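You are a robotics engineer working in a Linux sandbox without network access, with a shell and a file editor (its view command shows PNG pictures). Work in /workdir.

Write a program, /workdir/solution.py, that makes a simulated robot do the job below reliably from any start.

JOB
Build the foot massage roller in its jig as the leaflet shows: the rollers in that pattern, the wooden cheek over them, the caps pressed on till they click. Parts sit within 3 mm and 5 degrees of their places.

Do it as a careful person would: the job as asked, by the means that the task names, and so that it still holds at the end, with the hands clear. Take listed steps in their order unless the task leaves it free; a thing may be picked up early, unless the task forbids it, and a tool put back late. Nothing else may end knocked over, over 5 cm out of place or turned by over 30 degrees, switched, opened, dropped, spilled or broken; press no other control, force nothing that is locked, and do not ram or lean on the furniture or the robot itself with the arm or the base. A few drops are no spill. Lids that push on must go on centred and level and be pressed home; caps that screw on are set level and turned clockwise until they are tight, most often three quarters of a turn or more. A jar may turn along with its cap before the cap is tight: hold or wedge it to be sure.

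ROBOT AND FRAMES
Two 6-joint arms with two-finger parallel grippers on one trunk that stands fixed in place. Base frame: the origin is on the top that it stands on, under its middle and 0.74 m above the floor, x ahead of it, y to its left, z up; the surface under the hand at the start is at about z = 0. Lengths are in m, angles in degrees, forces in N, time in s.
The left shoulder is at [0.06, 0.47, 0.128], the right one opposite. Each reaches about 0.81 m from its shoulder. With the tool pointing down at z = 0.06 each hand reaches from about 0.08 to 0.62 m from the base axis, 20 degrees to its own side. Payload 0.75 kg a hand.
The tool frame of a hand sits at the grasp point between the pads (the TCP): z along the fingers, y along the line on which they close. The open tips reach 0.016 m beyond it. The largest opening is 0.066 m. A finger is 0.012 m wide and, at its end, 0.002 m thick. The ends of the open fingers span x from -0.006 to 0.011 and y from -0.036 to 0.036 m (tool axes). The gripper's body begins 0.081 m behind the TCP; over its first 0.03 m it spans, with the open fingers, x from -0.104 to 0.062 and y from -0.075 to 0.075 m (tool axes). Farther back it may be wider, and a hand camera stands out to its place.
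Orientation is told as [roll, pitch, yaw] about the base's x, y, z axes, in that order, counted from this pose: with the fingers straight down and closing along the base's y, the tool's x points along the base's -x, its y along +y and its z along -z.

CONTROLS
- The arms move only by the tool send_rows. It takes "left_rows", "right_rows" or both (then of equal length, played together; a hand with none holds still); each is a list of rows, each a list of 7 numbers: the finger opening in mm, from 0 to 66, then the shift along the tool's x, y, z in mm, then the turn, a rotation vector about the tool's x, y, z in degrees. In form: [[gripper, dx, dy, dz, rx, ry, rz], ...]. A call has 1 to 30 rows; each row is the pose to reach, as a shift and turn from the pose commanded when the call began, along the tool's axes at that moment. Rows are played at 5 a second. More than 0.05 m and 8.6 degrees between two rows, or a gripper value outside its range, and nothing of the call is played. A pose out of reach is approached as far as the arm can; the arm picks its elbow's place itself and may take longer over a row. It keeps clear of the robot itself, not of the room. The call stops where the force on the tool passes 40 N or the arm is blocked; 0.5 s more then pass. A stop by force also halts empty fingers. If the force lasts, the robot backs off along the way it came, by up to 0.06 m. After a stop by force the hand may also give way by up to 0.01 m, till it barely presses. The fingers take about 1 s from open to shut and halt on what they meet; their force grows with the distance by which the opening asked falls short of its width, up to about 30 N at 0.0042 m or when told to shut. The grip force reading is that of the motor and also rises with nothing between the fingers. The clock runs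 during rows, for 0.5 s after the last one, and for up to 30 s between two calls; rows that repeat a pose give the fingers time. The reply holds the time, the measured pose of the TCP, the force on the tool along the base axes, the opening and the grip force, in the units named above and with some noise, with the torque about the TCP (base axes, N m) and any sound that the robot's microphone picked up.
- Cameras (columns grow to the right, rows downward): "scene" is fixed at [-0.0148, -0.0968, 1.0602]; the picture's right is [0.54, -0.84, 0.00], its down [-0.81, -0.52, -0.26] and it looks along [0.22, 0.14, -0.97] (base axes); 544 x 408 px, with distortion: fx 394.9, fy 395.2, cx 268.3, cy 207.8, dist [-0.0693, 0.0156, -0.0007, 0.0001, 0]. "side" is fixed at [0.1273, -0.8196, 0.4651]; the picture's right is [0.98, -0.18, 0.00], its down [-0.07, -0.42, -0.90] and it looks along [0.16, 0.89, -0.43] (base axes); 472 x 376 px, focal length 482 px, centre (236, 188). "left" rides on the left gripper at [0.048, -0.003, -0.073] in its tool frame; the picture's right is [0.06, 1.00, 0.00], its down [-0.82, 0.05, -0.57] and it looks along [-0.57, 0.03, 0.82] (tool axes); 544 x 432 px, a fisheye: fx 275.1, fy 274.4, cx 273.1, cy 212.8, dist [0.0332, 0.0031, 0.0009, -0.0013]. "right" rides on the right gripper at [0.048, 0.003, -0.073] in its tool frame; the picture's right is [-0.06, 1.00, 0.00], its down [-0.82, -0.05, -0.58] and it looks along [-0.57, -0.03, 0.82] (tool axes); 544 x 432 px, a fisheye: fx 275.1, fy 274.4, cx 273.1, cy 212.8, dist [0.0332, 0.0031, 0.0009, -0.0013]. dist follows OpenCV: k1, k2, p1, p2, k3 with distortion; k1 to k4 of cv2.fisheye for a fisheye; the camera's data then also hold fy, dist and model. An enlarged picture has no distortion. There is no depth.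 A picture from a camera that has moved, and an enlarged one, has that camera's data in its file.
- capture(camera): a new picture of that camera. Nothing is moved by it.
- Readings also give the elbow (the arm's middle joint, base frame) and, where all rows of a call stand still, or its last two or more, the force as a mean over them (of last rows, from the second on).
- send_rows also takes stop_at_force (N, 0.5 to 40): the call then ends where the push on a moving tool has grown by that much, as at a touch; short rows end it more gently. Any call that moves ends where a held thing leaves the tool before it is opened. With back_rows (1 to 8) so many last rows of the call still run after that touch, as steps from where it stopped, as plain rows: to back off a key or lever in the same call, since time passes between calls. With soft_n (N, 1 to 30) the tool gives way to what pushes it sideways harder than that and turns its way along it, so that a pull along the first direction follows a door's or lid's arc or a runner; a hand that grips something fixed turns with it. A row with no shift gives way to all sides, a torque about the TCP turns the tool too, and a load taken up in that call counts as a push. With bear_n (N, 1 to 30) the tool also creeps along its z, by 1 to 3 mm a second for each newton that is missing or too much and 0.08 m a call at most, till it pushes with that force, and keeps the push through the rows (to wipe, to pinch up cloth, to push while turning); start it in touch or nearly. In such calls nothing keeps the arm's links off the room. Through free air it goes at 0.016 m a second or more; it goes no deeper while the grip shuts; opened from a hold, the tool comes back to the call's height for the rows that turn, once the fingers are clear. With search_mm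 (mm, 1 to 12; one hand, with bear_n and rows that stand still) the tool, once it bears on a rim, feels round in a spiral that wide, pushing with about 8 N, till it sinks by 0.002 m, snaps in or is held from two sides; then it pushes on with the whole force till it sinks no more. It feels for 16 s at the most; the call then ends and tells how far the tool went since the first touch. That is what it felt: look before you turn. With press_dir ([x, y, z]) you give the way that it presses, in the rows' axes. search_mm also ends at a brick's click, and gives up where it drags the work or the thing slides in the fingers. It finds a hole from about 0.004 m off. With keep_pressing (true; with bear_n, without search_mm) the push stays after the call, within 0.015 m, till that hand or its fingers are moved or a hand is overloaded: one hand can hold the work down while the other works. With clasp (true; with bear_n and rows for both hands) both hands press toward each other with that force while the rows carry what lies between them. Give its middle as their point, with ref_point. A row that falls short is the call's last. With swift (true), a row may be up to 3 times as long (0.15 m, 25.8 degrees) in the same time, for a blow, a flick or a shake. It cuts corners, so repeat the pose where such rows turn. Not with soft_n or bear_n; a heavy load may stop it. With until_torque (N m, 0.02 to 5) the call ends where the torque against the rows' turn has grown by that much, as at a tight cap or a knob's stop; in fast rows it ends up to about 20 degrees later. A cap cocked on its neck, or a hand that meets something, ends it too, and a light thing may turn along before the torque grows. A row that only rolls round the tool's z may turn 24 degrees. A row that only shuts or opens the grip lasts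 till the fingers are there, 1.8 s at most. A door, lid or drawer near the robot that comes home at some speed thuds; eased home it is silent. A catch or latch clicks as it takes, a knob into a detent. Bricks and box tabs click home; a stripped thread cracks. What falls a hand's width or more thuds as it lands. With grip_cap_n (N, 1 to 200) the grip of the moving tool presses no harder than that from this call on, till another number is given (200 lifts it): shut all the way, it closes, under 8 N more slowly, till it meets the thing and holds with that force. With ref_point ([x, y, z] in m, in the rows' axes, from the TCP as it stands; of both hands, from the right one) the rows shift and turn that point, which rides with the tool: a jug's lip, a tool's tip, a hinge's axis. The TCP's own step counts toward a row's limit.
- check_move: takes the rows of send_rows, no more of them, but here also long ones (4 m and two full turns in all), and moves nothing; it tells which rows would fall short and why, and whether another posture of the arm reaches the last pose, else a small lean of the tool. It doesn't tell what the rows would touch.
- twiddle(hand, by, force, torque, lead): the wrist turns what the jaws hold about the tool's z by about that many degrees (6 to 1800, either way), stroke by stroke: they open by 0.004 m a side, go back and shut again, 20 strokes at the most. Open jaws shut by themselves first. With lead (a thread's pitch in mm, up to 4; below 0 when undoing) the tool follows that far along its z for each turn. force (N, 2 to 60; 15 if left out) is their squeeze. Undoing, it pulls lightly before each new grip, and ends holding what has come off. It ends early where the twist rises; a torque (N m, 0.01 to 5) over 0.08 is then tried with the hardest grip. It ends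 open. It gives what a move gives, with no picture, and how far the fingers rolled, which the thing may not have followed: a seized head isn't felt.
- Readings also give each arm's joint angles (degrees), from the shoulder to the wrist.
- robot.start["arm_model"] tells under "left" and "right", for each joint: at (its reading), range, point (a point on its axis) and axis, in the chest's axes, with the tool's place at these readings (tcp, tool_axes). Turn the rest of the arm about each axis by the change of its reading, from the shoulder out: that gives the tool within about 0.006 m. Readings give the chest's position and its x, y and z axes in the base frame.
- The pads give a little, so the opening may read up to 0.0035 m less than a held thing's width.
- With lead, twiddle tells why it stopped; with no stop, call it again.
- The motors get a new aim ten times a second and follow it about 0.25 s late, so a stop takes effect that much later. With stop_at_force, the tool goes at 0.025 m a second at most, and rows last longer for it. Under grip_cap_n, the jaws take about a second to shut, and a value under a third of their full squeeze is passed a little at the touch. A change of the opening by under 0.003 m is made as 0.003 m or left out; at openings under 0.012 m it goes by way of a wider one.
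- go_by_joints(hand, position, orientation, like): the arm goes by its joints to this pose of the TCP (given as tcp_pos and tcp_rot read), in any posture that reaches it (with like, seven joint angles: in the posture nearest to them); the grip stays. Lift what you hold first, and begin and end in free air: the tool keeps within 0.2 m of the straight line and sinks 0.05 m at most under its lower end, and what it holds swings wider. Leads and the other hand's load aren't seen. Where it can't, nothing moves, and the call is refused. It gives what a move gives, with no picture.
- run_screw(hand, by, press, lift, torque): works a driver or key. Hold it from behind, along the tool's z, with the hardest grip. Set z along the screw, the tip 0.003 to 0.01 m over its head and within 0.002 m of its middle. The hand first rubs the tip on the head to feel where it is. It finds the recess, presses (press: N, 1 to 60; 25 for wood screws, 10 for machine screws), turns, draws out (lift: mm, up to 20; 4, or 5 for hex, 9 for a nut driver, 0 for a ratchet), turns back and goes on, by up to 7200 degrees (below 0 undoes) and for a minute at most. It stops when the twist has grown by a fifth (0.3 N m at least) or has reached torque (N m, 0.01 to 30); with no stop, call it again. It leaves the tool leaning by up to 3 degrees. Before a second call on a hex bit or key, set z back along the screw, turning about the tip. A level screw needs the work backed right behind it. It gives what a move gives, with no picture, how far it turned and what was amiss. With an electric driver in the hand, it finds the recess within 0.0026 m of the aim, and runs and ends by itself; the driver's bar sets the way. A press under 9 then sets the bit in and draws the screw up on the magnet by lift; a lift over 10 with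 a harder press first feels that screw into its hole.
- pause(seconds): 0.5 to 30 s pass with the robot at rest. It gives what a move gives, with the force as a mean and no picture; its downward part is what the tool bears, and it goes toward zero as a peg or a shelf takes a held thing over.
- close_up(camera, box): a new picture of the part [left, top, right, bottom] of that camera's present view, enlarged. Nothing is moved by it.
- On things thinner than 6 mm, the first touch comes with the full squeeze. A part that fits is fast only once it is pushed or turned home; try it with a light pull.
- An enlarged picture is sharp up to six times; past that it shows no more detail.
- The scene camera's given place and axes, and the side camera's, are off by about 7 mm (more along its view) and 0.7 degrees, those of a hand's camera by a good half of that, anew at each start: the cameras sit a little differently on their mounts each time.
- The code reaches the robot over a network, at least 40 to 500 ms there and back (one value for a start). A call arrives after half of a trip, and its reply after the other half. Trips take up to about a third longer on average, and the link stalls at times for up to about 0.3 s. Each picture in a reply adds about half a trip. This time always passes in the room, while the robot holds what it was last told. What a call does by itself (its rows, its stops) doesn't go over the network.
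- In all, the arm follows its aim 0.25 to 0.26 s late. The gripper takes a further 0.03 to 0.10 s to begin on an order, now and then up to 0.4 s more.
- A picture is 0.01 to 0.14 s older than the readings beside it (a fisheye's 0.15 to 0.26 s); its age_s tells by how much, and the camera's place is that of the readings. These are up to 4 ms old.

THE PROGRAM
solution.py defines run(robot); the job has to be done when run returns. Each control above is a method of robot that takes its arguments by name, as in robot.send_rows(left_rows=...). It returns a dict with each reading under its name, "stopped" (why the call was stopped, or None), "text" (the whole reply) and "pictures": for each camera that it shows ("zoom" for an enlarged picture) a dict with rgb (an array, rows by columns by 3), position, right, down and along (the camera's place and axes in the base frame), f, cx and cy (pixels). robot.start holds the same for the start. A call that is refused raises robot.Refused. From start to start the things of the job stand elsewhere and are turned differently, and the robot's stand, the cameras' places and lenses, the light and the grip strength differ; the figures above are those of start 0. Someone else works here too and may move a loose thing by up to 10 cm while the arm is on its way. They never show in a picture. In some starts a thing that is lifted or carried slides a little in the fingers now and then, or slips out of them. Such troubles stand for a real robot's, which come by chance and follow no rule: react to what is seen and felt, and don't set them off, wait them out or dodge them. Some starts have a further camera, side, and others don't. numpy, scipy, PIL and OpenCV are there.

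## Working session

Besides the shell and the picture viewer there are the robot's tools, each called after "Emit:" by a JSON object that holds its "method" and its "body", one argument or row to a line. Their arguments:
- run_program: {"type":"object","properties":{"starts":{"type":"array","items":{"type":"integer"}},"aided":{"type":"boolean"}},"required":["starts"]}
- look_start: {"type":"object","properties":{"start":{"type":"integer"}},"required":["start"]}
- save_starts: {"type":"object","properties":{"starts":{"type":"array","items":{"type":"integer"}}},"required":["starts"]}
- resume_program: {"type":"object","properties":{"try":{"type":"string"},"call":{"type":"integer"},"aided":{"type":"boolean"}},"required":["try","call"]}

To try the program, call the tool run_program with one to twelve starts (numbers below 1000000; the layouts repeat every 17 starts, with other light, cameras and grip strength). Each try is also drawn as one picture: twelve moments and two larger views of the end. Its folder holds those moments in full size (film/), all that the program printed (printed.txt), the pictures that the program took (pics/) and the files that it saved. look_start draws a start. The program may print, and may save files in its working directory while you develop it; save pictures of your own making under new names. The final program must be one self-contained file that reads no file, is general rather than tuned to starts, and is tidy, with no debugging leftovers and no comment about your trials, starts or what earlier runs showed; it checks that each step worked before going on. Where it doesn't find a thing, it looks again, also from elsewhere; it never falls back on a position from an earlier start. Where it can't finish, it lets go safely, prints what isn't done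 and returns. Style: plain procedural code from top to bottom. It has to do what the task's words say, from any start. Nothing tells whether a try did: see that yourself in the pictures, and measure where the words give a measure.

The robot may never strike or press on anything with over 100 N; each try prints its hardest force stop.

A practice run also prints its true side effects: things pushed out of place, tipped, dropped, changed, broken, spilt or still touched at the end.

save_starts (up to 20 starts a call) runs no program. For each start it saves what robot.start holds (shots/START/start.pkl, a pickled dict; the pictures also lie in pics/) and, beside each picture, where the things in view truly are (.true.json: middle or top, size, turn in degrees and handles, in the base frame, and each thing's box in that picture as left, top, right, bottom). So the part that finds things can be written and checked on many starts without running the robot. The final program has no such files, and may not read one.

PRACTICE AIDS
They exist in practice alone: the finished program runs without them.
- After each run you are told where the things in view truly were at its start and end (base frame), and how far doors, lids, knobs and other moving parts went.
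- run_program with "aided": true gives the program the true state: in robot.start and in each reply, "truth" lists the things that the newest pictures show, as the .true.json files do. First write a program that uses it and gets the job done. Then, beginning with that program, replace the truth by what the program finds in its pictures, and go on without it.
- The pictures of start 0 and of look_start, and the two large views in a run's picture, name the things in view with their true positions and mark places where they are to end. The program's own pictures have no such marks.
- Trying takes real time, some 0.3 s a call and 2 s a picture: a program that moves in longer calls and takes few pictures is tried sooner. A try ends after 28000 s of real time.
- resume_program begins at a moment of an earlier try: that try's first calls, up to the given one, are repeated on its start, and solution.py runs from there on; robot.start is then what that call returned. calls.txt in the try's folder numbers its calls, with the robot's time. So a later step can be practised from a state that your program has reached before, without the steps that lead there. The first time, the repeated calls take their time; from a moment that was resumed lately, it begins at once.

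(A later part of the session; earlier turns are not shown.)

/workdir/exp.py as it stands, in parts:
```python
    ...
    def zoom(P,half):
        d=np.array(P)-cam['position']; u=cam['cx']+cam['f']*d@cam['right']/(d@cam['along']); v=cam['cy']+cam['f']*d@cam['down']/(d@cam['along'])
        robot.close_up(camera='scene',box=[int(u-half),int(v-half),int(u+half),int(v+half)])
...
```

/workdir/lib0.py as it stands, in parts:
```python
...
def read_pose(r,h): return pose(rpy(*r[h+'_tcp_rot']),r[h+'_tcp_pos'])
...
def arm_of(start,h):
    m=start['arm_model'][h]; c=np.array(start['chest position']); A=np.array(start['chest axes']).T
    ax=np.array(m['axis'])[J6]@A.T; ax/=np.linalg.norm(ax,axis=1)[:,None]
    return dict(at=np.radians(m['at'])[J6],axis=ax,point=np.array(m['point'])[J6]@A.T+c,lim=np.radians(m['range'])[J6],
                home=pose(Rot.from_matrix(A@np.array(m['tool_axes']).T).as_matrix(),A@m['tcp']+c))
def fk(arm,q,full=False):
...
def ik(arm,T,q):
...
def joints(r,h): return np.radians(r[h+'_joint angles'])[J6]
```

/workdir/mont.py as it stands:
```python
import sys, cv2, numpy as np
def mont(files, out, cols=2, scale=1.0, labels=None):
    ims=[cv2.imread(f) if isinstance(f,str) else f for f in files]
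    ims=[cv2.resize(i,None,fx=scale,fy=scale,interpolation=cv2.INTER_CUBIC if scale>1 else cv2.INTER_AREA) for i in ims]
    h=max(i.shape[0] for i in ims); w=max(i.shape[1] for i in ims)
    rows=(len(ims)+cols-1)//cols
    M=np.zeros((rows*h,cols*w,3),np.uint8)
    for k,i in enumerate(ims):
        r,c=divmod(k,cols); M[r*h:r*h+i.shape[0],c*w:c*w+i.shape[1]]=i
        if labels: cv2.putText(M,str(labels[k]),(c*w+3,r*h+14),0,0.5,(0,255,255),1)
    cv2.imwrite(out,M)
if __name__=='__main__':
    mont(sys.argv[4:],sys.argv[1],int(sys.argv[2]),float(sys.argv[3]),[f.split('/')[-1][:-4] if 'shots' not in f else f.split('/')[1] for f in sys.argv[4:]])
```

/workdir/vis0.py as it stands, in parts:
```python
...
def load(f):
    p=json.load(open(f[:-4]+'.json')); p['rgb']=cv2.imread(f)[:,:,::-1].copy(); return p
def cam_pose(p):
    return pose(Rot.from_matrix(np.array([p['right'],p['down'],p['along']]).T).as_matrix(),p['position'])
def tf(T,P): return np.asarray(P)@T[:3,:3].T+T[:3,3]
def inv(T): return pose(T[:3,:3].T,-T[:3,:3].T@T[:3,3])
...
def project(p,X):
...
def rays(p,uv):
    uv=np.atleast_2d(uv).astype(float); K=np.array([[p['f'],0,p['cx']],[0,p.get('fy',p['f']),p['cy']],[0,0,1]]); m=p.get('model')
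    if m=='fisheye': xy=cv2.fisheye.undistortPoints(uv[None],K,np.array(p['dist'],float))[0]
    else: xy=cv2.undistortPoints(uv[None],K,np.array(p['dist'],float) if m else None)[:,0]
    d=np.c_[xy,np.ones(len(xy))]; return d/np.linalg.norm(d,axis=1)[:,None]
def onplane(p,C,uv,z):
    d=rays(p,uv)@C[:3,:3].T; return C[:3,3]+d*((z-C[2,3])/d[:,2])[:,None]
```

```bash
cd /workdir; head -48 runs/006_start0/out.txt; grep right_joint runs/006_start0/out.txt; ls runs/006_start0/pics
```

```text
go [-0.38 -0.55  1.91  0.09 -0.26 -0.21]
pause [-0.35 -0.4   1.6   0.1  -0.13 -0.2 ] [62.3, 17.0, 0.0, 69.2, -0.6, 80.0, 2.5] [0.2901, -0.0357, 0.2239]
pause [-0.36 -0.38  1.54  0.11 -0.1  -0.25] [62.3, 17.0, 0.0, 69.1, -0.6, 80.0, 2.4] [0.2901, -0.0356, 0.224]
pause [-0.36 -0.36  1.5   0.11 -0.06 -0.25] [62.3, 17.0, 0.0, 69.1, -0.6, 80.1, 2.4] [0.2902, -0.0355, 0.2241]
pause [-0.36 -0.36  1.48  0.11 -0.06 -0.25] [62.3, 17.0, 0.0, 69.1, -0.6, 80.1, 2.4] [0.2902, -0.0354, 0.2242]
  0.0 [-0.35 -0.33  1.43  0.11 -0.04 -0.25] [0. 0. 0. 0. 0. 0.]
  0.2 [-0.09 -0.29  1.39  0.12 -0.04  0.03] [ 0.01  0.02  0.02  0.   -0.01  0.  ]
  0.4 [ 0.18  0.19  1.46  0.29 -0.13  0.35] [-0.    0.01  0.01  0.   -0.01  0.  ]
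  0.6 [0.43 0.81 1.47 0.4  0.36 0.56] [-0.01  0.07 -0.04  0.1   0.1  -0.01]
  0.8 [0.59 0.97 1.48 0.68 0.65 0.72] [ 0.02  0.01  0.03  0.01 -0.    0.01]
  1.0 [0.72 0.99 1.62 0.99 0.73 0.86] [0.   0.02 0.04 0.   0.01 0.  ]
  1.2 [1.07 1.08 1.94 1.   0.74 1.24] [0.   0.02 0.04 0.   0.01 0.  ]
  1.4 [1.32 1.45 2.21 1.12 1.05 1.55] [ 0.01  0.02  0.01  0.    0.03 -0.04]
  1.6 [1.35 1.51 2.39 1.42 1.06 1.65] [ 0.03  0.01  0.08 -0.01 -0.01  0.01]
  1.8 [1.55 1.93 2.52 1.71 1.58 1.64] [ 0.02 -0.01  0.07  0.04 -0.04  0.1 ]
  2.0 [1.7  1.95 2.73 1.99 1.56 1.94] [ 0.   -0.    0.07  0.01 -0.    0.  ]
  1.8 [1.71 1.97 2.78 1.99 1.54 1.94] [ 0.01  0.    0.01  0.   -0.    0.  ]
  1.6 [1.71 2.   2.71 1.78 1.53 1.91] [-0.    0.04 -0.12 -0.    0.   -0.  ]
  1.4 [1.53 2.   2.31 1.4  1.51 1.75] [ 0.02 -0.01 -0.02 -0.1  -0.03  0.02]
  1.2 [1.42 2.02 2.07 1.33 1.26 1.64] [-0.01 -0.01 -0.   -0.01 -0.03 -0.  ]
  1.0 [1.   2.01 1.99 1.3  1.23 1.23] [-0.01  0.   -0.03 -0.   -0.   -0.01]
  0.8 [0.82 2.03 1.61 1.1  0.97 1.01] [-0.01 -0.01 -0.04 -0.    0.   -0.01]
  0.6 [0.73 1.97 1.49 0.77 0.84 0.84] [-0.   -0.03 -0.01 -0.15 -0.02  0.01]
  0.4 [0.62 1.95 1.12 0.42 0.77 0.61] [-0.03  0.01 -0.03 -0.   -0.25 -0.07]
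  0.2 [0.51 1.93 1.   0.3  0.55 0.37] [-0.09 -0.05 -0.    0.01 -0.1  -0.09]
  0.0 [0.22 1.78 0.97 0.31 0.01 0.02] [-0.01 -0.02 -0.07 -0.    0.01  0.04]
 -0.2 [ 0.03  1.7   0.41 -0.07 -0.05 -0.24] [-0.08 -0.04 -0.13 -0.    0.02 -0.04]
 -0.4 [-0.28  1.28  0.31 -0.2  -0.74 -0.53] [-0.06 -0.11  0.01  0.   -0.09 -0.03]
 -0.6 [-0.42  0.95  0.4  -0.31 -0.96 -0.63] [-0.   -0.02 -0.   -0.    0.01 -0.  ]
 -0.8 [-0.6   0.94  0.16 -0.6  -0.89 -0.65] [-0.01 -0.01 -0.04 -0.1  -0.01 -0.04]
 -1.0 [-0.67  0.83 -0.02 -1.13 -0.94 -0.78] [-0.13 -0.17  0.    0.06 -0.02 -0.17]
 -1.2 [-1.1   0.45 -0.01 -1.03 -1.36 -1.24] [-0.01 -0.01 -0.07 -0.    0.01 -0.  ]
 -1.4 [-1.15  0.41 -0.64 -1.39 -1.27 -1.43] [-0.01 -0.02 -0.05 -0.    0.03 -0.01]
 -1.6 [-1.4   0.29 -0.82 -1.39 -1.56 -1.55] [ 0.   -0.02 -0.05 -0.04  0.03  0.01]
 -1.4 [-1.39  0.25 -0.88 -1.43 -1.55 -1.54] [ 0.   -0.02 -0.02 -0.    0.01 -0.  ]
 -1.2 [-1.38  0.19 -0.89 -1.2  -1.12 -1.47] [ 0.   -0.03 -0.    0.   -0.01  0.  ]
 -1.0 [-1.39  0.18 -0.9  -0.91 -1.14 -1.5 ] [0.01 0.   0.01 0.   0.   0.  ]
 -0.8 [-1.01  0.16 -0.66 -0.95 -1.02 -1.16] [ 0.   -0.02  0.07  0.   -0.03  0.  ]
 -0.6 [-0.89  0.14 -0.59 -0.71 -0.55 -1.04] [0.02 0.01 0.01 0.   0.03 0.01]
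 -0.4 [-0.6   0.14 -0.35 -0.47 -0.41 -0.67] [ 0.01  0.02 -0.01  0.    0.04  0.  ]
 -0.2 [-0.47  0.16  0.13 -0.18 -0.43 -0.43] [ 0.01 -0.01  0.07  0.   -0.04  0.  ]
 -0.0 [-0.3   0.32  0.5   0.08 -0.34 -0.13] [ 0.1   0.16 -0.02 -0.01  0.16  0.05]
  0.2 [-0.16  0.63  0.51  0.32 -0.16  0.03] [0.01 0.03 0.01 0.   0.02 0.  ]
  0.4 [ 0.31  0.76  0.69  0.32 -0.08  0.45] [-0.    0.07  0.01 -0.04  0.02  0.  ]
t: 85.6
left_tcp_pos: [0.2491, 0.4502, 0.2467]
left_tcp_rot: [0.0, 0.6, 0.0]
left_wrist_force: [-0.3, -0.5, -0.3]
right_joint angles: [63.0, -8.1, 0.0, 109.4, 43.5, 7.8, -56.5]
000_left.json
000_left.png
000_right.json
000_right.png
000_scene.json
000_scene.png
000_side.json
000_side.png
104_zoom.json
104_zoom.png
108_zoom.json
108_zoom.png
113_zoom.json
113_zoom.png
```

```bash
cd /workdir
cat > t7.py <<'E'
from jigfit0 import *
from mont import mont
L=pickle.load(open('runs/006_start0/log.pkl','rb')); fs=sorted(glob.glob('runs/006_start0/pics/*zoom.png')); ims=[]
arm=arm_of(L[0][2],'right'); off=np.radians([1.1,.1,.2,-3.1,-2.8,-1.5])
rs=[L[i-1][2] for i,(n,k,r) in enumerate(L) if n=='close_up']
for f,r,pl in zip(fs,rs,(1,0,0)):
    p=load(f); q=ik(arm,read_pose(r,'right'),joints(r,'right'))[0]; T=fk(arm,q+off)
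    a,z=np.meshgrid(np.arange(-.14,.14,.0005),np.arange(-.22,.04,.0005)); P=np.zeros((a.size,3)); P[:,pl]=a.ravel(); P[:,2]=z.ravel()
    uv=project(p,tf(inv(cam_pose(p))@T,P)).astype(np.float32).reshape(*a.shape,2)
    im=cv2.remap((255*(p['rgb'][:,:,::-1]/255.)**.5).astype(np.uint8),uv[...,0],uv[...,1],cv2.INTER_CUBIC)
    for k in range(0,560,40): cv2.line(im,(k,0),(k,600),(0,0,255) if k==280 else (0,200,200),1); cv2.line(im,(0,k),(600,k),(0,0,255) if k==440 else (0,200,200),1)
    ims.append(im)
mont(ims,'v/a.png',3,1)
E
python3 t7.py
```

```text
(no output)
```

View /workdir/v/a.png

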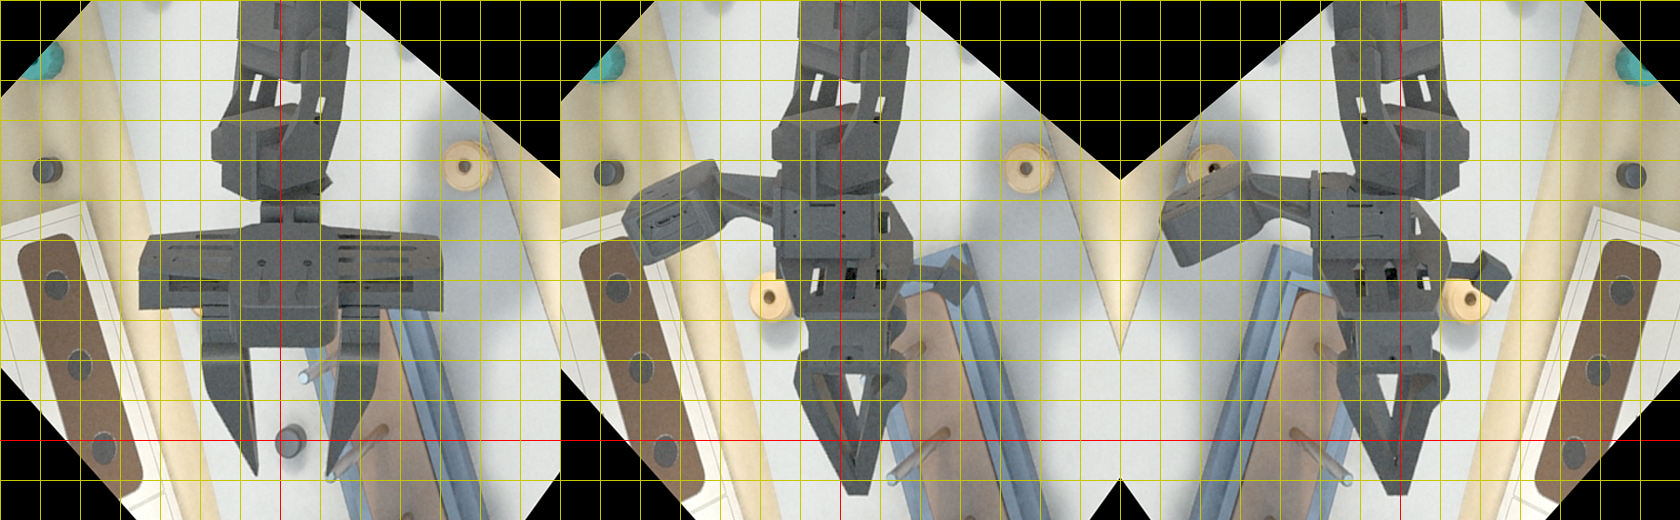

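```bash
cd /workdir
mkdir -p src; cat > src/a_core.py <<'E'
"""Builds the foot massage roller in its jig: twelve rollers, the top cheek, three caps.

Lengths are in metres and angles in radians unless a name or a comment says otherwise.
A pose is a 4 x 4 matrix. A part's frame has its origin in the middle and z along the bore.
"""
from types import SimpleNamespace

import cv2
import numpy as np
from scipy.spatial import ConvexHull
from scipy.spatial.transform import Rotation

MM = 0.001
DEG = np.pi / 180
EX, EY, EZ = np.eye(3)
TOOL_DOWN = np.diag([-1.0, 1.0, -1.0])

# The leaflet's pattern, layer by layer from below, for the right, the middle and the left rod.
LAYERS = [("wood", "orange", "wood"),
          ("teal", "wood", "teal"),
          ("teal", "wood", "teal"),
          ("wood", "orange", "wood")]

# The jig, about the foot of its middle rod on the table; the rods stand in a row along y.
MAT_HALF, MAT_TOP = np.array([140, 430]) * MM, 8 * MM
PLATE_HALF, PLATE_TOP = np.array([45, 110]) * MM, 27 * MM
FRAME_HALF, FRAME_TOP = np.array([33.5, 96.55]) * MM, 38.55 * MM
POCKET_HALF, STACK_FOOT = np.array([25.75, 88.9]) * MM, 42 * MM
ROD_PITCH, ROD_RADIUS, ROD_TIP_RADIUS, ROD_TOP = 55 * MM, 4 * MM, 2.67 * MM, 171.8 * MM

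# Colour cues: weights of red, green and blue that rise on leaving a thing across its outline.
ANY, DARK, LIGHT = np.zeros(3), np.ones(3) / 2, -np.ones(3) / 2
BLUE = np.array([1.5, 0, -1.5])


# ---------------------------------------------------------------- geometry

def turn(vector):
    return cv2.Rodrigues(np.asarray(vector, float))[0]


def turn_vector(rotation):
    return Rotation.from_matrix(rotation).as_rotvec()


def pose(rotation, position):
    matrix = np.eye(4)
    matrix[:3, :3], matrix[:3, 3] = rotation, position
    return matrix


def shift(vector):
    return pose(np.eye(3), vector)


def nudge(six):
    return pose(turn(six[3:6]), six[:3])


def flat_pose(x, y, yaw):
    return pose(turn(yaw * EZ), [x, y, 0])


def inverse(matrix):
    return pose(matrix[:3, :3].T, -matrix[:3, :3].T @ matrix[:3, 3])


def apply(matrix, points):
    return np.asarray(points) @ matrix[:3, :3].T + matrix[:3, 3]


def length(vectors):
    return np.linalg.norm(vectors, axis=-1)


def unit(vectors):
    return vectors / (length(vectors)[..., None] + 1e-12)


def angle_between(a, b):
    return np.arctan2(length(np.cross(a, b)), np.dot(a, b))


def swing(a, b):
    """The shortest rotation that takes direction a to direction b."""
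    return turn(unit(np.cross(a, b) + 1e-9 * EX) * angle_between(a, b))


# ---------------------------------------------------------------- cameras and edges

def camera_pose(picture):
    axes = np.array([picture["right"], picture["down"], picture["along"]]).T
    return pose(Rotation.from_matrix(axes).as_matrix(), picture["position"])


def project(picture, points):
    """Pixels of points given in the camera's frame."""
    x, y, z = np.moveaxis(points, -1, 0)
    if picture.get("model") == "fisheye":
        radius = np.hypot(x, y) + 1e-12
        off_axis = np.minimum(np.arctan2(radius, z), 1.5)
        scale = off_axis * np.polyval([*picture["dist"][::-1], 1], off_axis ** 2) / radius
        x, y = x * scale, y * scale
    else:
        z = np.maximum(z, 0.2 * np.hypot(x, y) + 1e-6)
        x, y = x / z, y / z
        if picture.get("dist") is not None:
            k1, k2, p1, p2, k3 = picture["dist"]
            r2 = np.minimum(x * x + y * y, 1.5)
            scale = np.polyval([k3, k2, k1, 1], r2)
            x, y = (x * scale + 2 * p1 * x * y + p2 * (r2 + 2 * x * x),
                    y * scale + 2 * p2 * x * y + p1 * (r2 + 2 * y * y))
    return np.stack([picture["cx"] + picture["f"] * x, picture["cy"] + picture.get("fy", picture["f"]) * y], -1)


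def in_picture(picture, pixels, border=3):
    height, width = picture["rgb"].shape[:2]
    inside = ((pixels > border) & (pixels < [width - 1 - border, height - 1 - border])).all(-1)
    if picture.get("model") == "fisheye":
        inside &= length(pixels - [picture["cx"], picture["cy"]]) < 1.08 * picture["f"]
    return inside


def sample(picture, pixels, blur):
    """Colours at an array of pixels, from the picture smoothed by so many pixels."""
    blurred = picture.setdefault("blurred", {})
    blur = round(blur, 1)
    if blur not in blurred:
        blurred[blur] = cv2.GaussianBlur(picture["rgb"].astype(np.float32), (0, 0), blur)
    grid = pixels.reshape(len(pixels), -1, 2).astype(np.float32)
    colours = cv2.remap(blurred[blur], grid, None, cv2.INTER_LINEAR, borderMode=cv2.BORDER_REPLICATE)
    return colours.reshape(*pixels.shape[:-1], 3)


def edge(points, along, outward, cue):
    """Rows of an outline: a point, the edge's direction, a direction out of the thing, a colour cue."""
    return np.hstack(np.broadcast_arrays(points, along, outward, cue))


def line(start, end, count, outward, cue):
    start, end = np.asarray(start, float), np.asarray(end, float)
    steps = (np.arange(count)[:, None] + 0.5) / count
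    return edge(start + steps * (end - start), unit(end - start), np.asarray(outward, float), cue)


def ring(centre, radius, count, cue):
    around = np.arange(count) * 2 * np.pi / count
    outward = np.stack([np.cos(around), np.sin(around), 0 * around], -1)
    return edge(centre + radius * outward, np.cross(EZ, outward), outward, cue)


def outline_pixels(picture, to_camera, outline):
    """Where an outline lies in a picture, and its outward normals there."""
    points = outline[:, :3]
    pixels, ahead, out = project(picture, apply(to_camera, [points, points + 1e-4 * outline[:, 3:6],
                                                            points + 1e-4 * outline[:, 6:9]]))
    normals = unit(ahead - pixels)[:, ::-1] * [-1, 1]
    return pixels, normals * np.sign(((out - pixels) * normals).sum(-1))[:, None]


def find_edges(picture, pixels, normals, cues, reach):
    """How far along each normal the best edge lies within reach (pixels), and whether there is one."""
    stride = max(0.5, reach / 16)
    steps = np.arange(-np.ceil(reach / stride) - 2, np.ceil(reach / stride) + 2.5) * stride
    spots = pixels[:, None] + steps[:, None] * normals[:, None]
    sideways = normals[:, None, ::-1] * [-1, 1]
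    profile = sum(sample(picture, spots + k * sideways, max(0.8, stride * 1.5)) for k in (-1.5, 0, 1.5)) / 3
    change = (profile[:, 2:] - profile[:, :-2]) / (profile.mean(1, keepdims=True) + 12)
    strength = np.where(cues.any(1)[:, None], np.einsum("nsc,nc->ns", change, cues), length(change))
    before, here, after = strength[:, :-2], strength[:, 1:-1], strength[:, 2:]
    peaks = np.where((here >= before) & (here >= after), here, 0)
    best = np.argmax(np.sqrt(np.maximum(peaks, 0)) * np.exp(-0.5 * (steps[2:-2] / reach) ** 2), 1)
    pick = np.arange(len(best)), best
    bend = np.minimum(before[pick] - 2 * here[pick] + after[pick], -1e-9)
    offsets = steps[2:-2][best] + stride * np.clip(0.5 * (before[pick] - after[pick]) / bend, -1, 1)
    return offsets, peaks[pick] > 0.02


def fit_edges(views, values, expected, spread, reaches):
    """Adjusts values till outlines lie on the edges in pictures.

    A view is (picture, place, draw): place(values) is the pose of the thing in the camera's frame and
    draw(pose) its visible outline. The values are held loosely to expected +- spread. Each of the reaches
    (pixels) is one round. Returns the values and, for each view, the share of its outline that is met.
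    """
    values, shares = np.array(values, float), []
    for reach in reaches:
        slopes, misses, shares = [np.zeros((0, len(values)))], [np.zeros(0)], []
        for picture, place, draw in views:
            to_camera = place(values)
            outline = draw(to_camera)
            pixels, normals = outline_pixels(picture, to_camera, outline)
            seen = in_picture(picture, pixels)
            if seen.sum() < 6:
                shares.append(0.0)
                continue
            outline, pixels, normals = outline[seen], pixels[seen], normals[seen]
            offsets, found = find_edges(picture, pixels, normals, outline[:, 9:], reach)
            moved = np.array([apply(place(values + step), outline[:, :3]) for step in np.diag(spread) * 1e-3])
            slopes.append(((project(picture, moved) - pixels) * normals).sum(-1).T[found] * 1e3)
            misses.append(offsets[found])
            shares.append(np.mean(found & (abs(offsets) < 0.5 * reach)))
        slopes, misses = np.vstack(slopes), np.concatenate(misses)
        step = np.zeros(len(values))
        for scale in reach * np.array([1, 0.6, 0.4, 0.3, 0.25, 0.25]):
            weights = 1 / (scale ** 2 + (misses - slopes @ step) ** 2) / 8
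            step = np.linalg.solve(slopes.T * weights @ slopes + np.eye(len(values)),
                                   slopes.T * weights @ misses + (expected - values) / spread)
        values += step * spread
    return values, shares

E
cat > dev.py <<'E'
import json,glob,pickle,sys,time
exec(''.join(open(f).read() for f in sorted(glob.glob('/workdir/src/*.py'))))
from mont import mont
np.set_printoptions(suppress=True,linewidth=200,precision=3)
def load(f):
    p=json.load(open(f[:-4]+'.json')); p['rgb']=cv2.imread(f)[:,:,::-1].copy(); return p
def start_of(s): return pickle.load(open(f'/workdir/shots/{s}/start.pkl','rb'))
def truth_of(s): return json.load(open(f'/workdir/shots/{s}/pics/000_scene.true.json'))['things']
def overlay(pic,items,scale=1,im=None):
    if im is None: im=cv2.resize(pic['rgb'][:,:,::-1],None,fx=scale,fy=scale,interpolation=cv2.INTER_CUBIC)
    for T,o in items:
        for u in project(pic,apply(T,o[:,:3])): cv2.circle(im,tuple(int(v) for v in np.clip(((u+.5)*scale-.5)*16,-1e6,1e6)),12,(0,0,255),-1,cv2.LINE_AA,4)
    return im
E
cat > t8.py <<'E'
from dev import *
import vis0
a=load('runs/002_start0/pics/004_zoom.png'); b=load('runs/002_start0/pics/007_zoom.png'); s0=start_of(0)['pictures']
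def tri(*obs):
    A=np.zeros((3,3));v=np.zeros(3)
    for p,u in obs:
        C=camera_pose(p); d=C[:3,:3]@vis0.rays(p,u)[0]; M=np.eye(3)-np.outer(d,d); A+=M; v+=M@C[:3,3]
    return np.linalg.solve(A,v)*1000
print('BL',tri((a,(16,274)),(b,(151,212))),'TL',tri((s0['scene'],(286.5,9)),(s0['side'],(358.5,54.5))))
print('BR',vis0.onplane(b,camera_pose(b),(312,368),0.002))
# finger corners from gaps
fs=sorted(glob.glob('runs/005_start0/pics/*_right.png'))[-4:]
mont([cv2.imread(f)[120:220,130:400] for f in fs],'v/a.png',2,3)
L=pickle.load(open('runs/005_start0/log.pkl','rb')); print([r['right_finger_gap'] for n,k,r in L if n=='pause'][-4:])
for h in('left','right'):
    s=start_of(0); m=s['arm_model'][h]; T=pose(np.array(m['tool_axes']).T,np.array(m['tcp'])+s['chest position']); print(inverse(T)@camera_pose(s['pictures'][h]))
print([(start_of(i)['pictures']['left']['f'],start_of(i)['pictures']['left']['cx']) for i in range(6)])
E
python3 t8.py
```

```text
BL [463.958 241.97   -1.07 ] TL [607.106 251.189 269.164]
BR [[ 0.501 -0.17   0.002]]
[0.066, 0.0501, 0.0339, 0.0201]
[[ 0.061 -0.817 -0.574  0.047]
 [ 0.998  0.049  0.035 -0.003]
 [-0.001 -0.575  0.818 -0.073]
 [ 0.     0.     0.     1.   ]]
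[[-0.059 -0.817 -0.574  0.048]
 [ 0.998 -0.049 -0.034  0.003]
 [-0.    -0.575  0.818 -0.073]
 [ 0.     0.     0.     1.   ]]
[(275.1, 273.1), (275.1, 273.1), (275.1, 273.1), (275.1, 273.1), (275.1, 273.1), (275.1, 273.1)]
```

View /workdir/v/a.png

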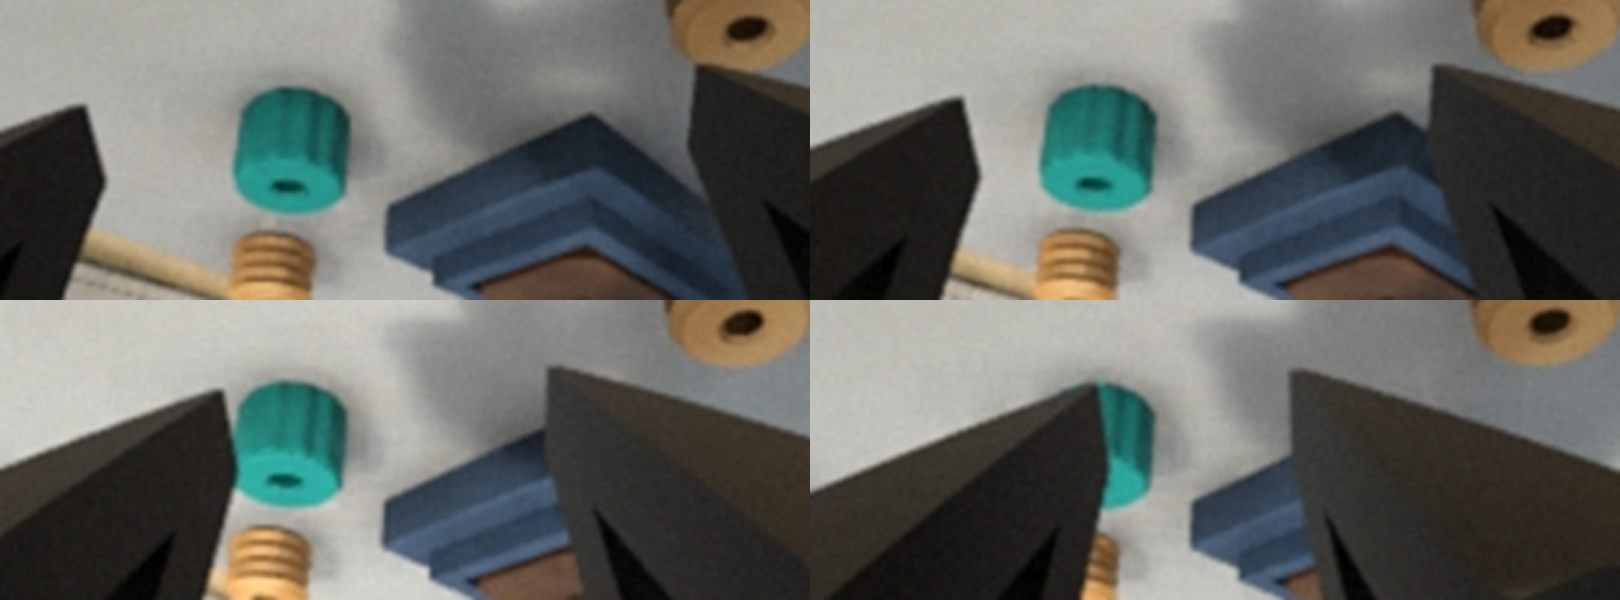

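```bash
cd /workdir; ls; cat src/a_core.py; cat dev.py
```

```text
dev.py
exp.py
jf.pkl
jigfit0.py
kin.pkl
lib0.py
mont.py
pics
runs
shots
solution.py
src
start0
t1.py
t2.py
t3.py
t4.py
t5.py
t6.py
t7.py
t8.py
v
vis0.py
"""Builds the foot massage roller in its jig: twelve rollers, the top cheek, three caps.

Lengths are in metres and angles in radians unless a name or a comment says otherwise.
A pose is a 4 x 4 matrix. A part's frame has its origin in the middle and z along the bore.
"""
from types import SimpleNamespace

import cv2
import numpy as np
from scipy.spatial import ConvexHull
from scipy.spatial.transform import Rotation

MM = 0.001
DEG = np.pi / 180
EX, EY, EZ = np.eye(3)
TOOL_DOWN = np.diag([-1.0, 1.0, -1.0])

# The leaflet's pattern, layer by layer from below, for the right, the middle and the left rod.
LAYERS = [("wood", "orange", "wood"),
          ("teal", "wood", "teal"),
          ("teal", "wood", "teal"),
          ("wood", "orange", "wood")]

# The jig, about the foot of its middle rod on the table; the rods stand in a row along y.
MAT_HALF, MAT_TOP = np.array([140, 430]) * MM, 8 * MM
PLATE_HALF, PLATE_TOP = np.array([45, 110]) * MM, 27 * MM
FRAME_HALF, FRAME_TOP = np.array([33.5, 96.55]) * MM, 38.55 * MM
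POCKET_HALF, STACK_FOOT = np.array([25.75, 88.9]) * MM, 42 * MM
ROD_PITCH, ROD_RADIUS, ROD_TIP_RADIUS, ROD_TOP = 55 * MM, 4 * MM, 2.67 * MM, 171.8 * MM

# Colour cues: weights of red, green and blue that rise on leaving a thing across its outline.
ANY, DARK, LIGHT = np.zeros(3), np.ones(3) / 2, -np.ones(3) / 2
BLUE = np.array([1.5, 0, -1.5])


# ---------------------------------------------------------------- geometry

def turn(vector):
    return cv2.Rodrigues(np.asarray(vector, float))[0]


def turn_vector(rotation):
    return Rotation.from_matrix(rotation).as_rotvec()


def pose(rotation, position):
    matrix = np.eye(4)
    matrix[:3, :3], matrix[:3, 3] = rotation, position
    return matrix


def shift(vector):
    return pose(np.eye(3), vector)


def nudge(six):
    return pose(turn(six[3:6]), six[:3])


def flat_pose(x, y, yaw):
    return pose(turn(yaw * EZ), [x, y, 0])


def inverse(matrix):
    return pose(matrix[:3, :3].T, -matrix[:3, :3].T @ matrix[:3, 3])


def apply(matrix, points):
    return np.asarray(points) @ matrix[:3, :3].T + matrix[:3, 3]


def length(vectors):
    return np.linalg.norm(vectors, axis=-1)


def unit(vectors):
    return vectors / (length(vectors)[..., None] + 1e-12)


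def angle_between(a, b):
    return np.arctan2(length(np.cross(a, b)), np.dot(a, b))


def swing(a, b):
    """The shortest rotation that takes direction a to direction b."""
    return turn(unit(np.cross(a, b) + 1e-9 * EX) * angle_between(a, b))


# ---------------------------------------------------------------- cameras and edges

def camera_pose(picture):
    axes = np.array([picture["right"], picture["down"], picture["along"]]).T
    return pose(Rotation.from_matrix(axes).as_matrix(), picture["position"])


def project(picture, points):
    """Pixels of points given in the camera's frame."""
    x, y, z = np.moveaxis(points, -1, 0)
    if picture.get("model") == "fisheye":
        radius = np.hypot(x, y) + 1e-12
        off_axis = np.minimum(np.arctan2(radius, z), 1.5)
        scale = off_axis * np.polyval([*picture["dist"][::-1], 1], off_axis ** 2) / radius
        x, y = x * scale, y * scale
    else:
        z = np.maximum(z, 0.2 * np.hypot(x, y) + 1e-6)
        x, y = x / z, y / z
        if picture.get("dist") is not None:
            k1, k2, p1, p2, k3 = picture["dist"]
            r2 = np.minimum(x * x + y * y, 1.5)
            scale = np.polyval([k3, k2, k1, 1], r2)
            x, y = (x * scale + 2 * p1 * x * y + p2 * (r2 + 2 * x * x),
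                    y * scale + 2 * p2 * x * y + p1 * (r2 + 2 * y * y))
    return np.stack([picture["cx"] + picture["f"] * x, picture["cy"] + picture.get("fy", picture["f"]) * y], -1)


def in_picture(picture, pixels, border=3):
    height, width = picture["rgb"].shape[:2]
    inside = ((pixels > border) & (pixels < [width - 1 - border, height - 1 - border])).all(-1)
    if picture.get("model") == "fisheye":
        inside &= length(pixels - [picture["cx"], picture["cy"]]) < 1.08 * picture["f"]
    return inside


def sample(picture, pixels, blur):
    """Colours at an array of pixels, from the picture smoothed by so many pixels."""
    blurred = picture.setdefault("blurred", {})
    blur = round(blur, 1)
    if blur not in blurred:
        blurred[blur] = cv2.GaussianBlur(picture["rgb"].astype(np.float32), (0, 0), blur)
    grid = pixels.reshape(len(pixels), -1, 2).astype(np.float32)
    colours = cv2.remap(blurred[blur], grid, None, cv2.INTER_LINEAR, borderMode=cv2.BORDER_REPLICATE)
    return colours.reshape(*pixels.shape[:-1], 3)


def edge(points, along, outward, cue):
    """Rows of an outline: a point, the edge's direction, a direction out of the thing, a colour cue."""
    return np.hstack(np.broadcast_arrays(points, along, outward, cue))


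def line(start, end, count, outward, cue):
    start, end = np.asarray(start, float), np.asarray(end, float)
    steps = (np.arange(count)[:, None] + 0.5) / count
    return edge(start + steps * (end - start), unit(end - start), np.asarray(outward, float), cue)


def ring(centre, radius, count, cue):
    around = np.arange(count) * 2 * np.pi / count
    outward = np.stack([np.cos(around), np.sin(around), 0 * around], -1)
    return edge(centre + radius * outward, np.cross(EZ, outward), outward, cue)


def outline_pixels(picture, to_camera, outline):
    """Where an outline lies in a picture, and its outward normals there."""
    points = outline[:, :3]
    pixels, ahead, out = project(picture, apply(to_camera, [points, points + 1e-4 * outline[:, 3:6],
                                                            points + 1e-4 * outline[:, 6:9]]))
    normals = unit(ahead - pixels)[:, ::-1] * [-1, 1]
    return pixels, normals * np.sign(((out - pixels) * normals).sum(-1))[:, None]


def find_edges(picture, pixels, normals, cues, reach):
    """How far along each normal the best edge lies within reach (pixels), and whether there is one."""
    stride = max(0.5, reach / 16)
    steps = np.arange(-np.ceil(reach / stride) - 2, np.ceil(reach / stride) + 2.5) * stride
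    spots = pixels[:, None] + steps[:, None] * normals[:, None]
    sideways = normals[:, None, ::-1] * [-1, 1]
    profile = sum(sample(picture, spots + k * sideways, max(0.8, stride * 1.5)) for k in (-1.5, 0, 1.5)) / 3
    change = (profile[:, 2:] - profile[:, :-2]) / (profile.mean(1, keepdims=True) + 12)
    strength = np.where(cues.any(1)[:, None], np.einsum("nsc,nc->ns", change, cues), length(change))
    before, here, after = strength[:, :-2], strength[:, 1:-1], strength[:, 2:]
    peaks = np.where((here >= before) & (here >= after), here, 0)
    best = np.argmax(np.sqrt(np.maximum(peaks, 0)) * np.exp(-0.5 * (steps[2:-2] / reach) ** 2), 1)
    pick = np.arange(len(best)), best
    bend = np.minimum(before[pick] - 2 * here[pick] + after[pick], -1e-9)
    offsets = steps[2:-2][best] + stride * np.clip(0.5 * (before[pick] - after[pick]) / bend, -1, 1)
    return offsets, peaks[pick] > 0.02


def fit_edges(views, values, expected, spread, reaches):
    """Adjusts values till outlines lie on the edges in pictures.

    A view is (picture, place, draw): place(values) is the pose of the thing in the camera's frame and
    draw(pose) its visible outline. The values are held loosely to expected +- spread. Each of the reaches
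    (pixels) is one round. Returns the values and, for each view, the share of its outline that is met.
    """
    values, shares = np.array(values, float), []
    for reach in reaches:
        slopes, misses, shares = [np.zeros((0, len(values)))], [np.zeros(0)], []
        for picture, place, draw in views:
            to_camera = place(values)
            outline = draw(to_camera)
            pixels, normals = outline_pixels(picture, to_camera, outline)
            seen = in_picture(picture, pixels)
            if seen.sum() < 6:
                shares.append(0.0)
                continue
            outline, pixels, normals = outline[seen], pixels[seen], normals[seen]
            offsets, found = find_edges(picture, pixels, normals, outline[:, 9:], reach)
            moved = np.array([apply(place(values + step), outline[:, :3]) for step in np.diag(spread) * 1e-3])
            slopes.append(((project(picture, moved) - pixels) * normals).sum(-1).T[found] * 1e3)
            misses.append(offsets[found])
            shares.append(np.mean(found & (abs(offsets) < 0.5 * reach)))
        slopes, misses = np.vstack(slopes), np.concatenate(misses)
        step = np.zeros(len(values))
        for scale in reach * np.array([1, 0.6, 0.4, 0.3, 0.25, 0.25]):
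            weights = 1 / (scale ** 2 + (misses - slopes @ step) ** 2) / 8
            step = np.linalg.solve(slopes.T * weights @ slopes + np.eye(len(values)),
                                   slopes.T * weights @ misses + (expected - values) / spread)
        values += step * spread
    return values, shares

import json,glob,pickle,sys,time
exec(''.join(open(f).read() for f in sorted(glob.glob('/workdir/src/*.py'))))
from mont import mont
np.set_printoptions(suppress=True,linewidth=200,precision=3)
def load(f):
    p=json.load(open(f[:-4]+'.json')); p['rgb']=cv2.imread(f)[:,:,::-1].copy(); return p
def start_of(s): return pickle.load(open(f'/workdir/shots/{s}/start.pkl','rb'))
def truth_of(s): return json.load(open(f'/workdir/shots/{s}/pics/000_scene.true.json'))['things']
def overlay(pic,items,scale=1,im=None):
    if im is None: im=cv2.resize(pic['rgb'][:,:,::-1],None,fx=scale,fy=scale,interpolation=cv2.INTER_CUBIC)
    for T,o in items:
        for u in project(pic,apply(T,o[:,:3])): cv2.circle(im,tuple(int(v) for v in np.clip(((u+.5)*scale-.5)*16,-1e6,1e6)),12,(0,0,255),-1,cv2.LINE_AA,4)
    return im
```

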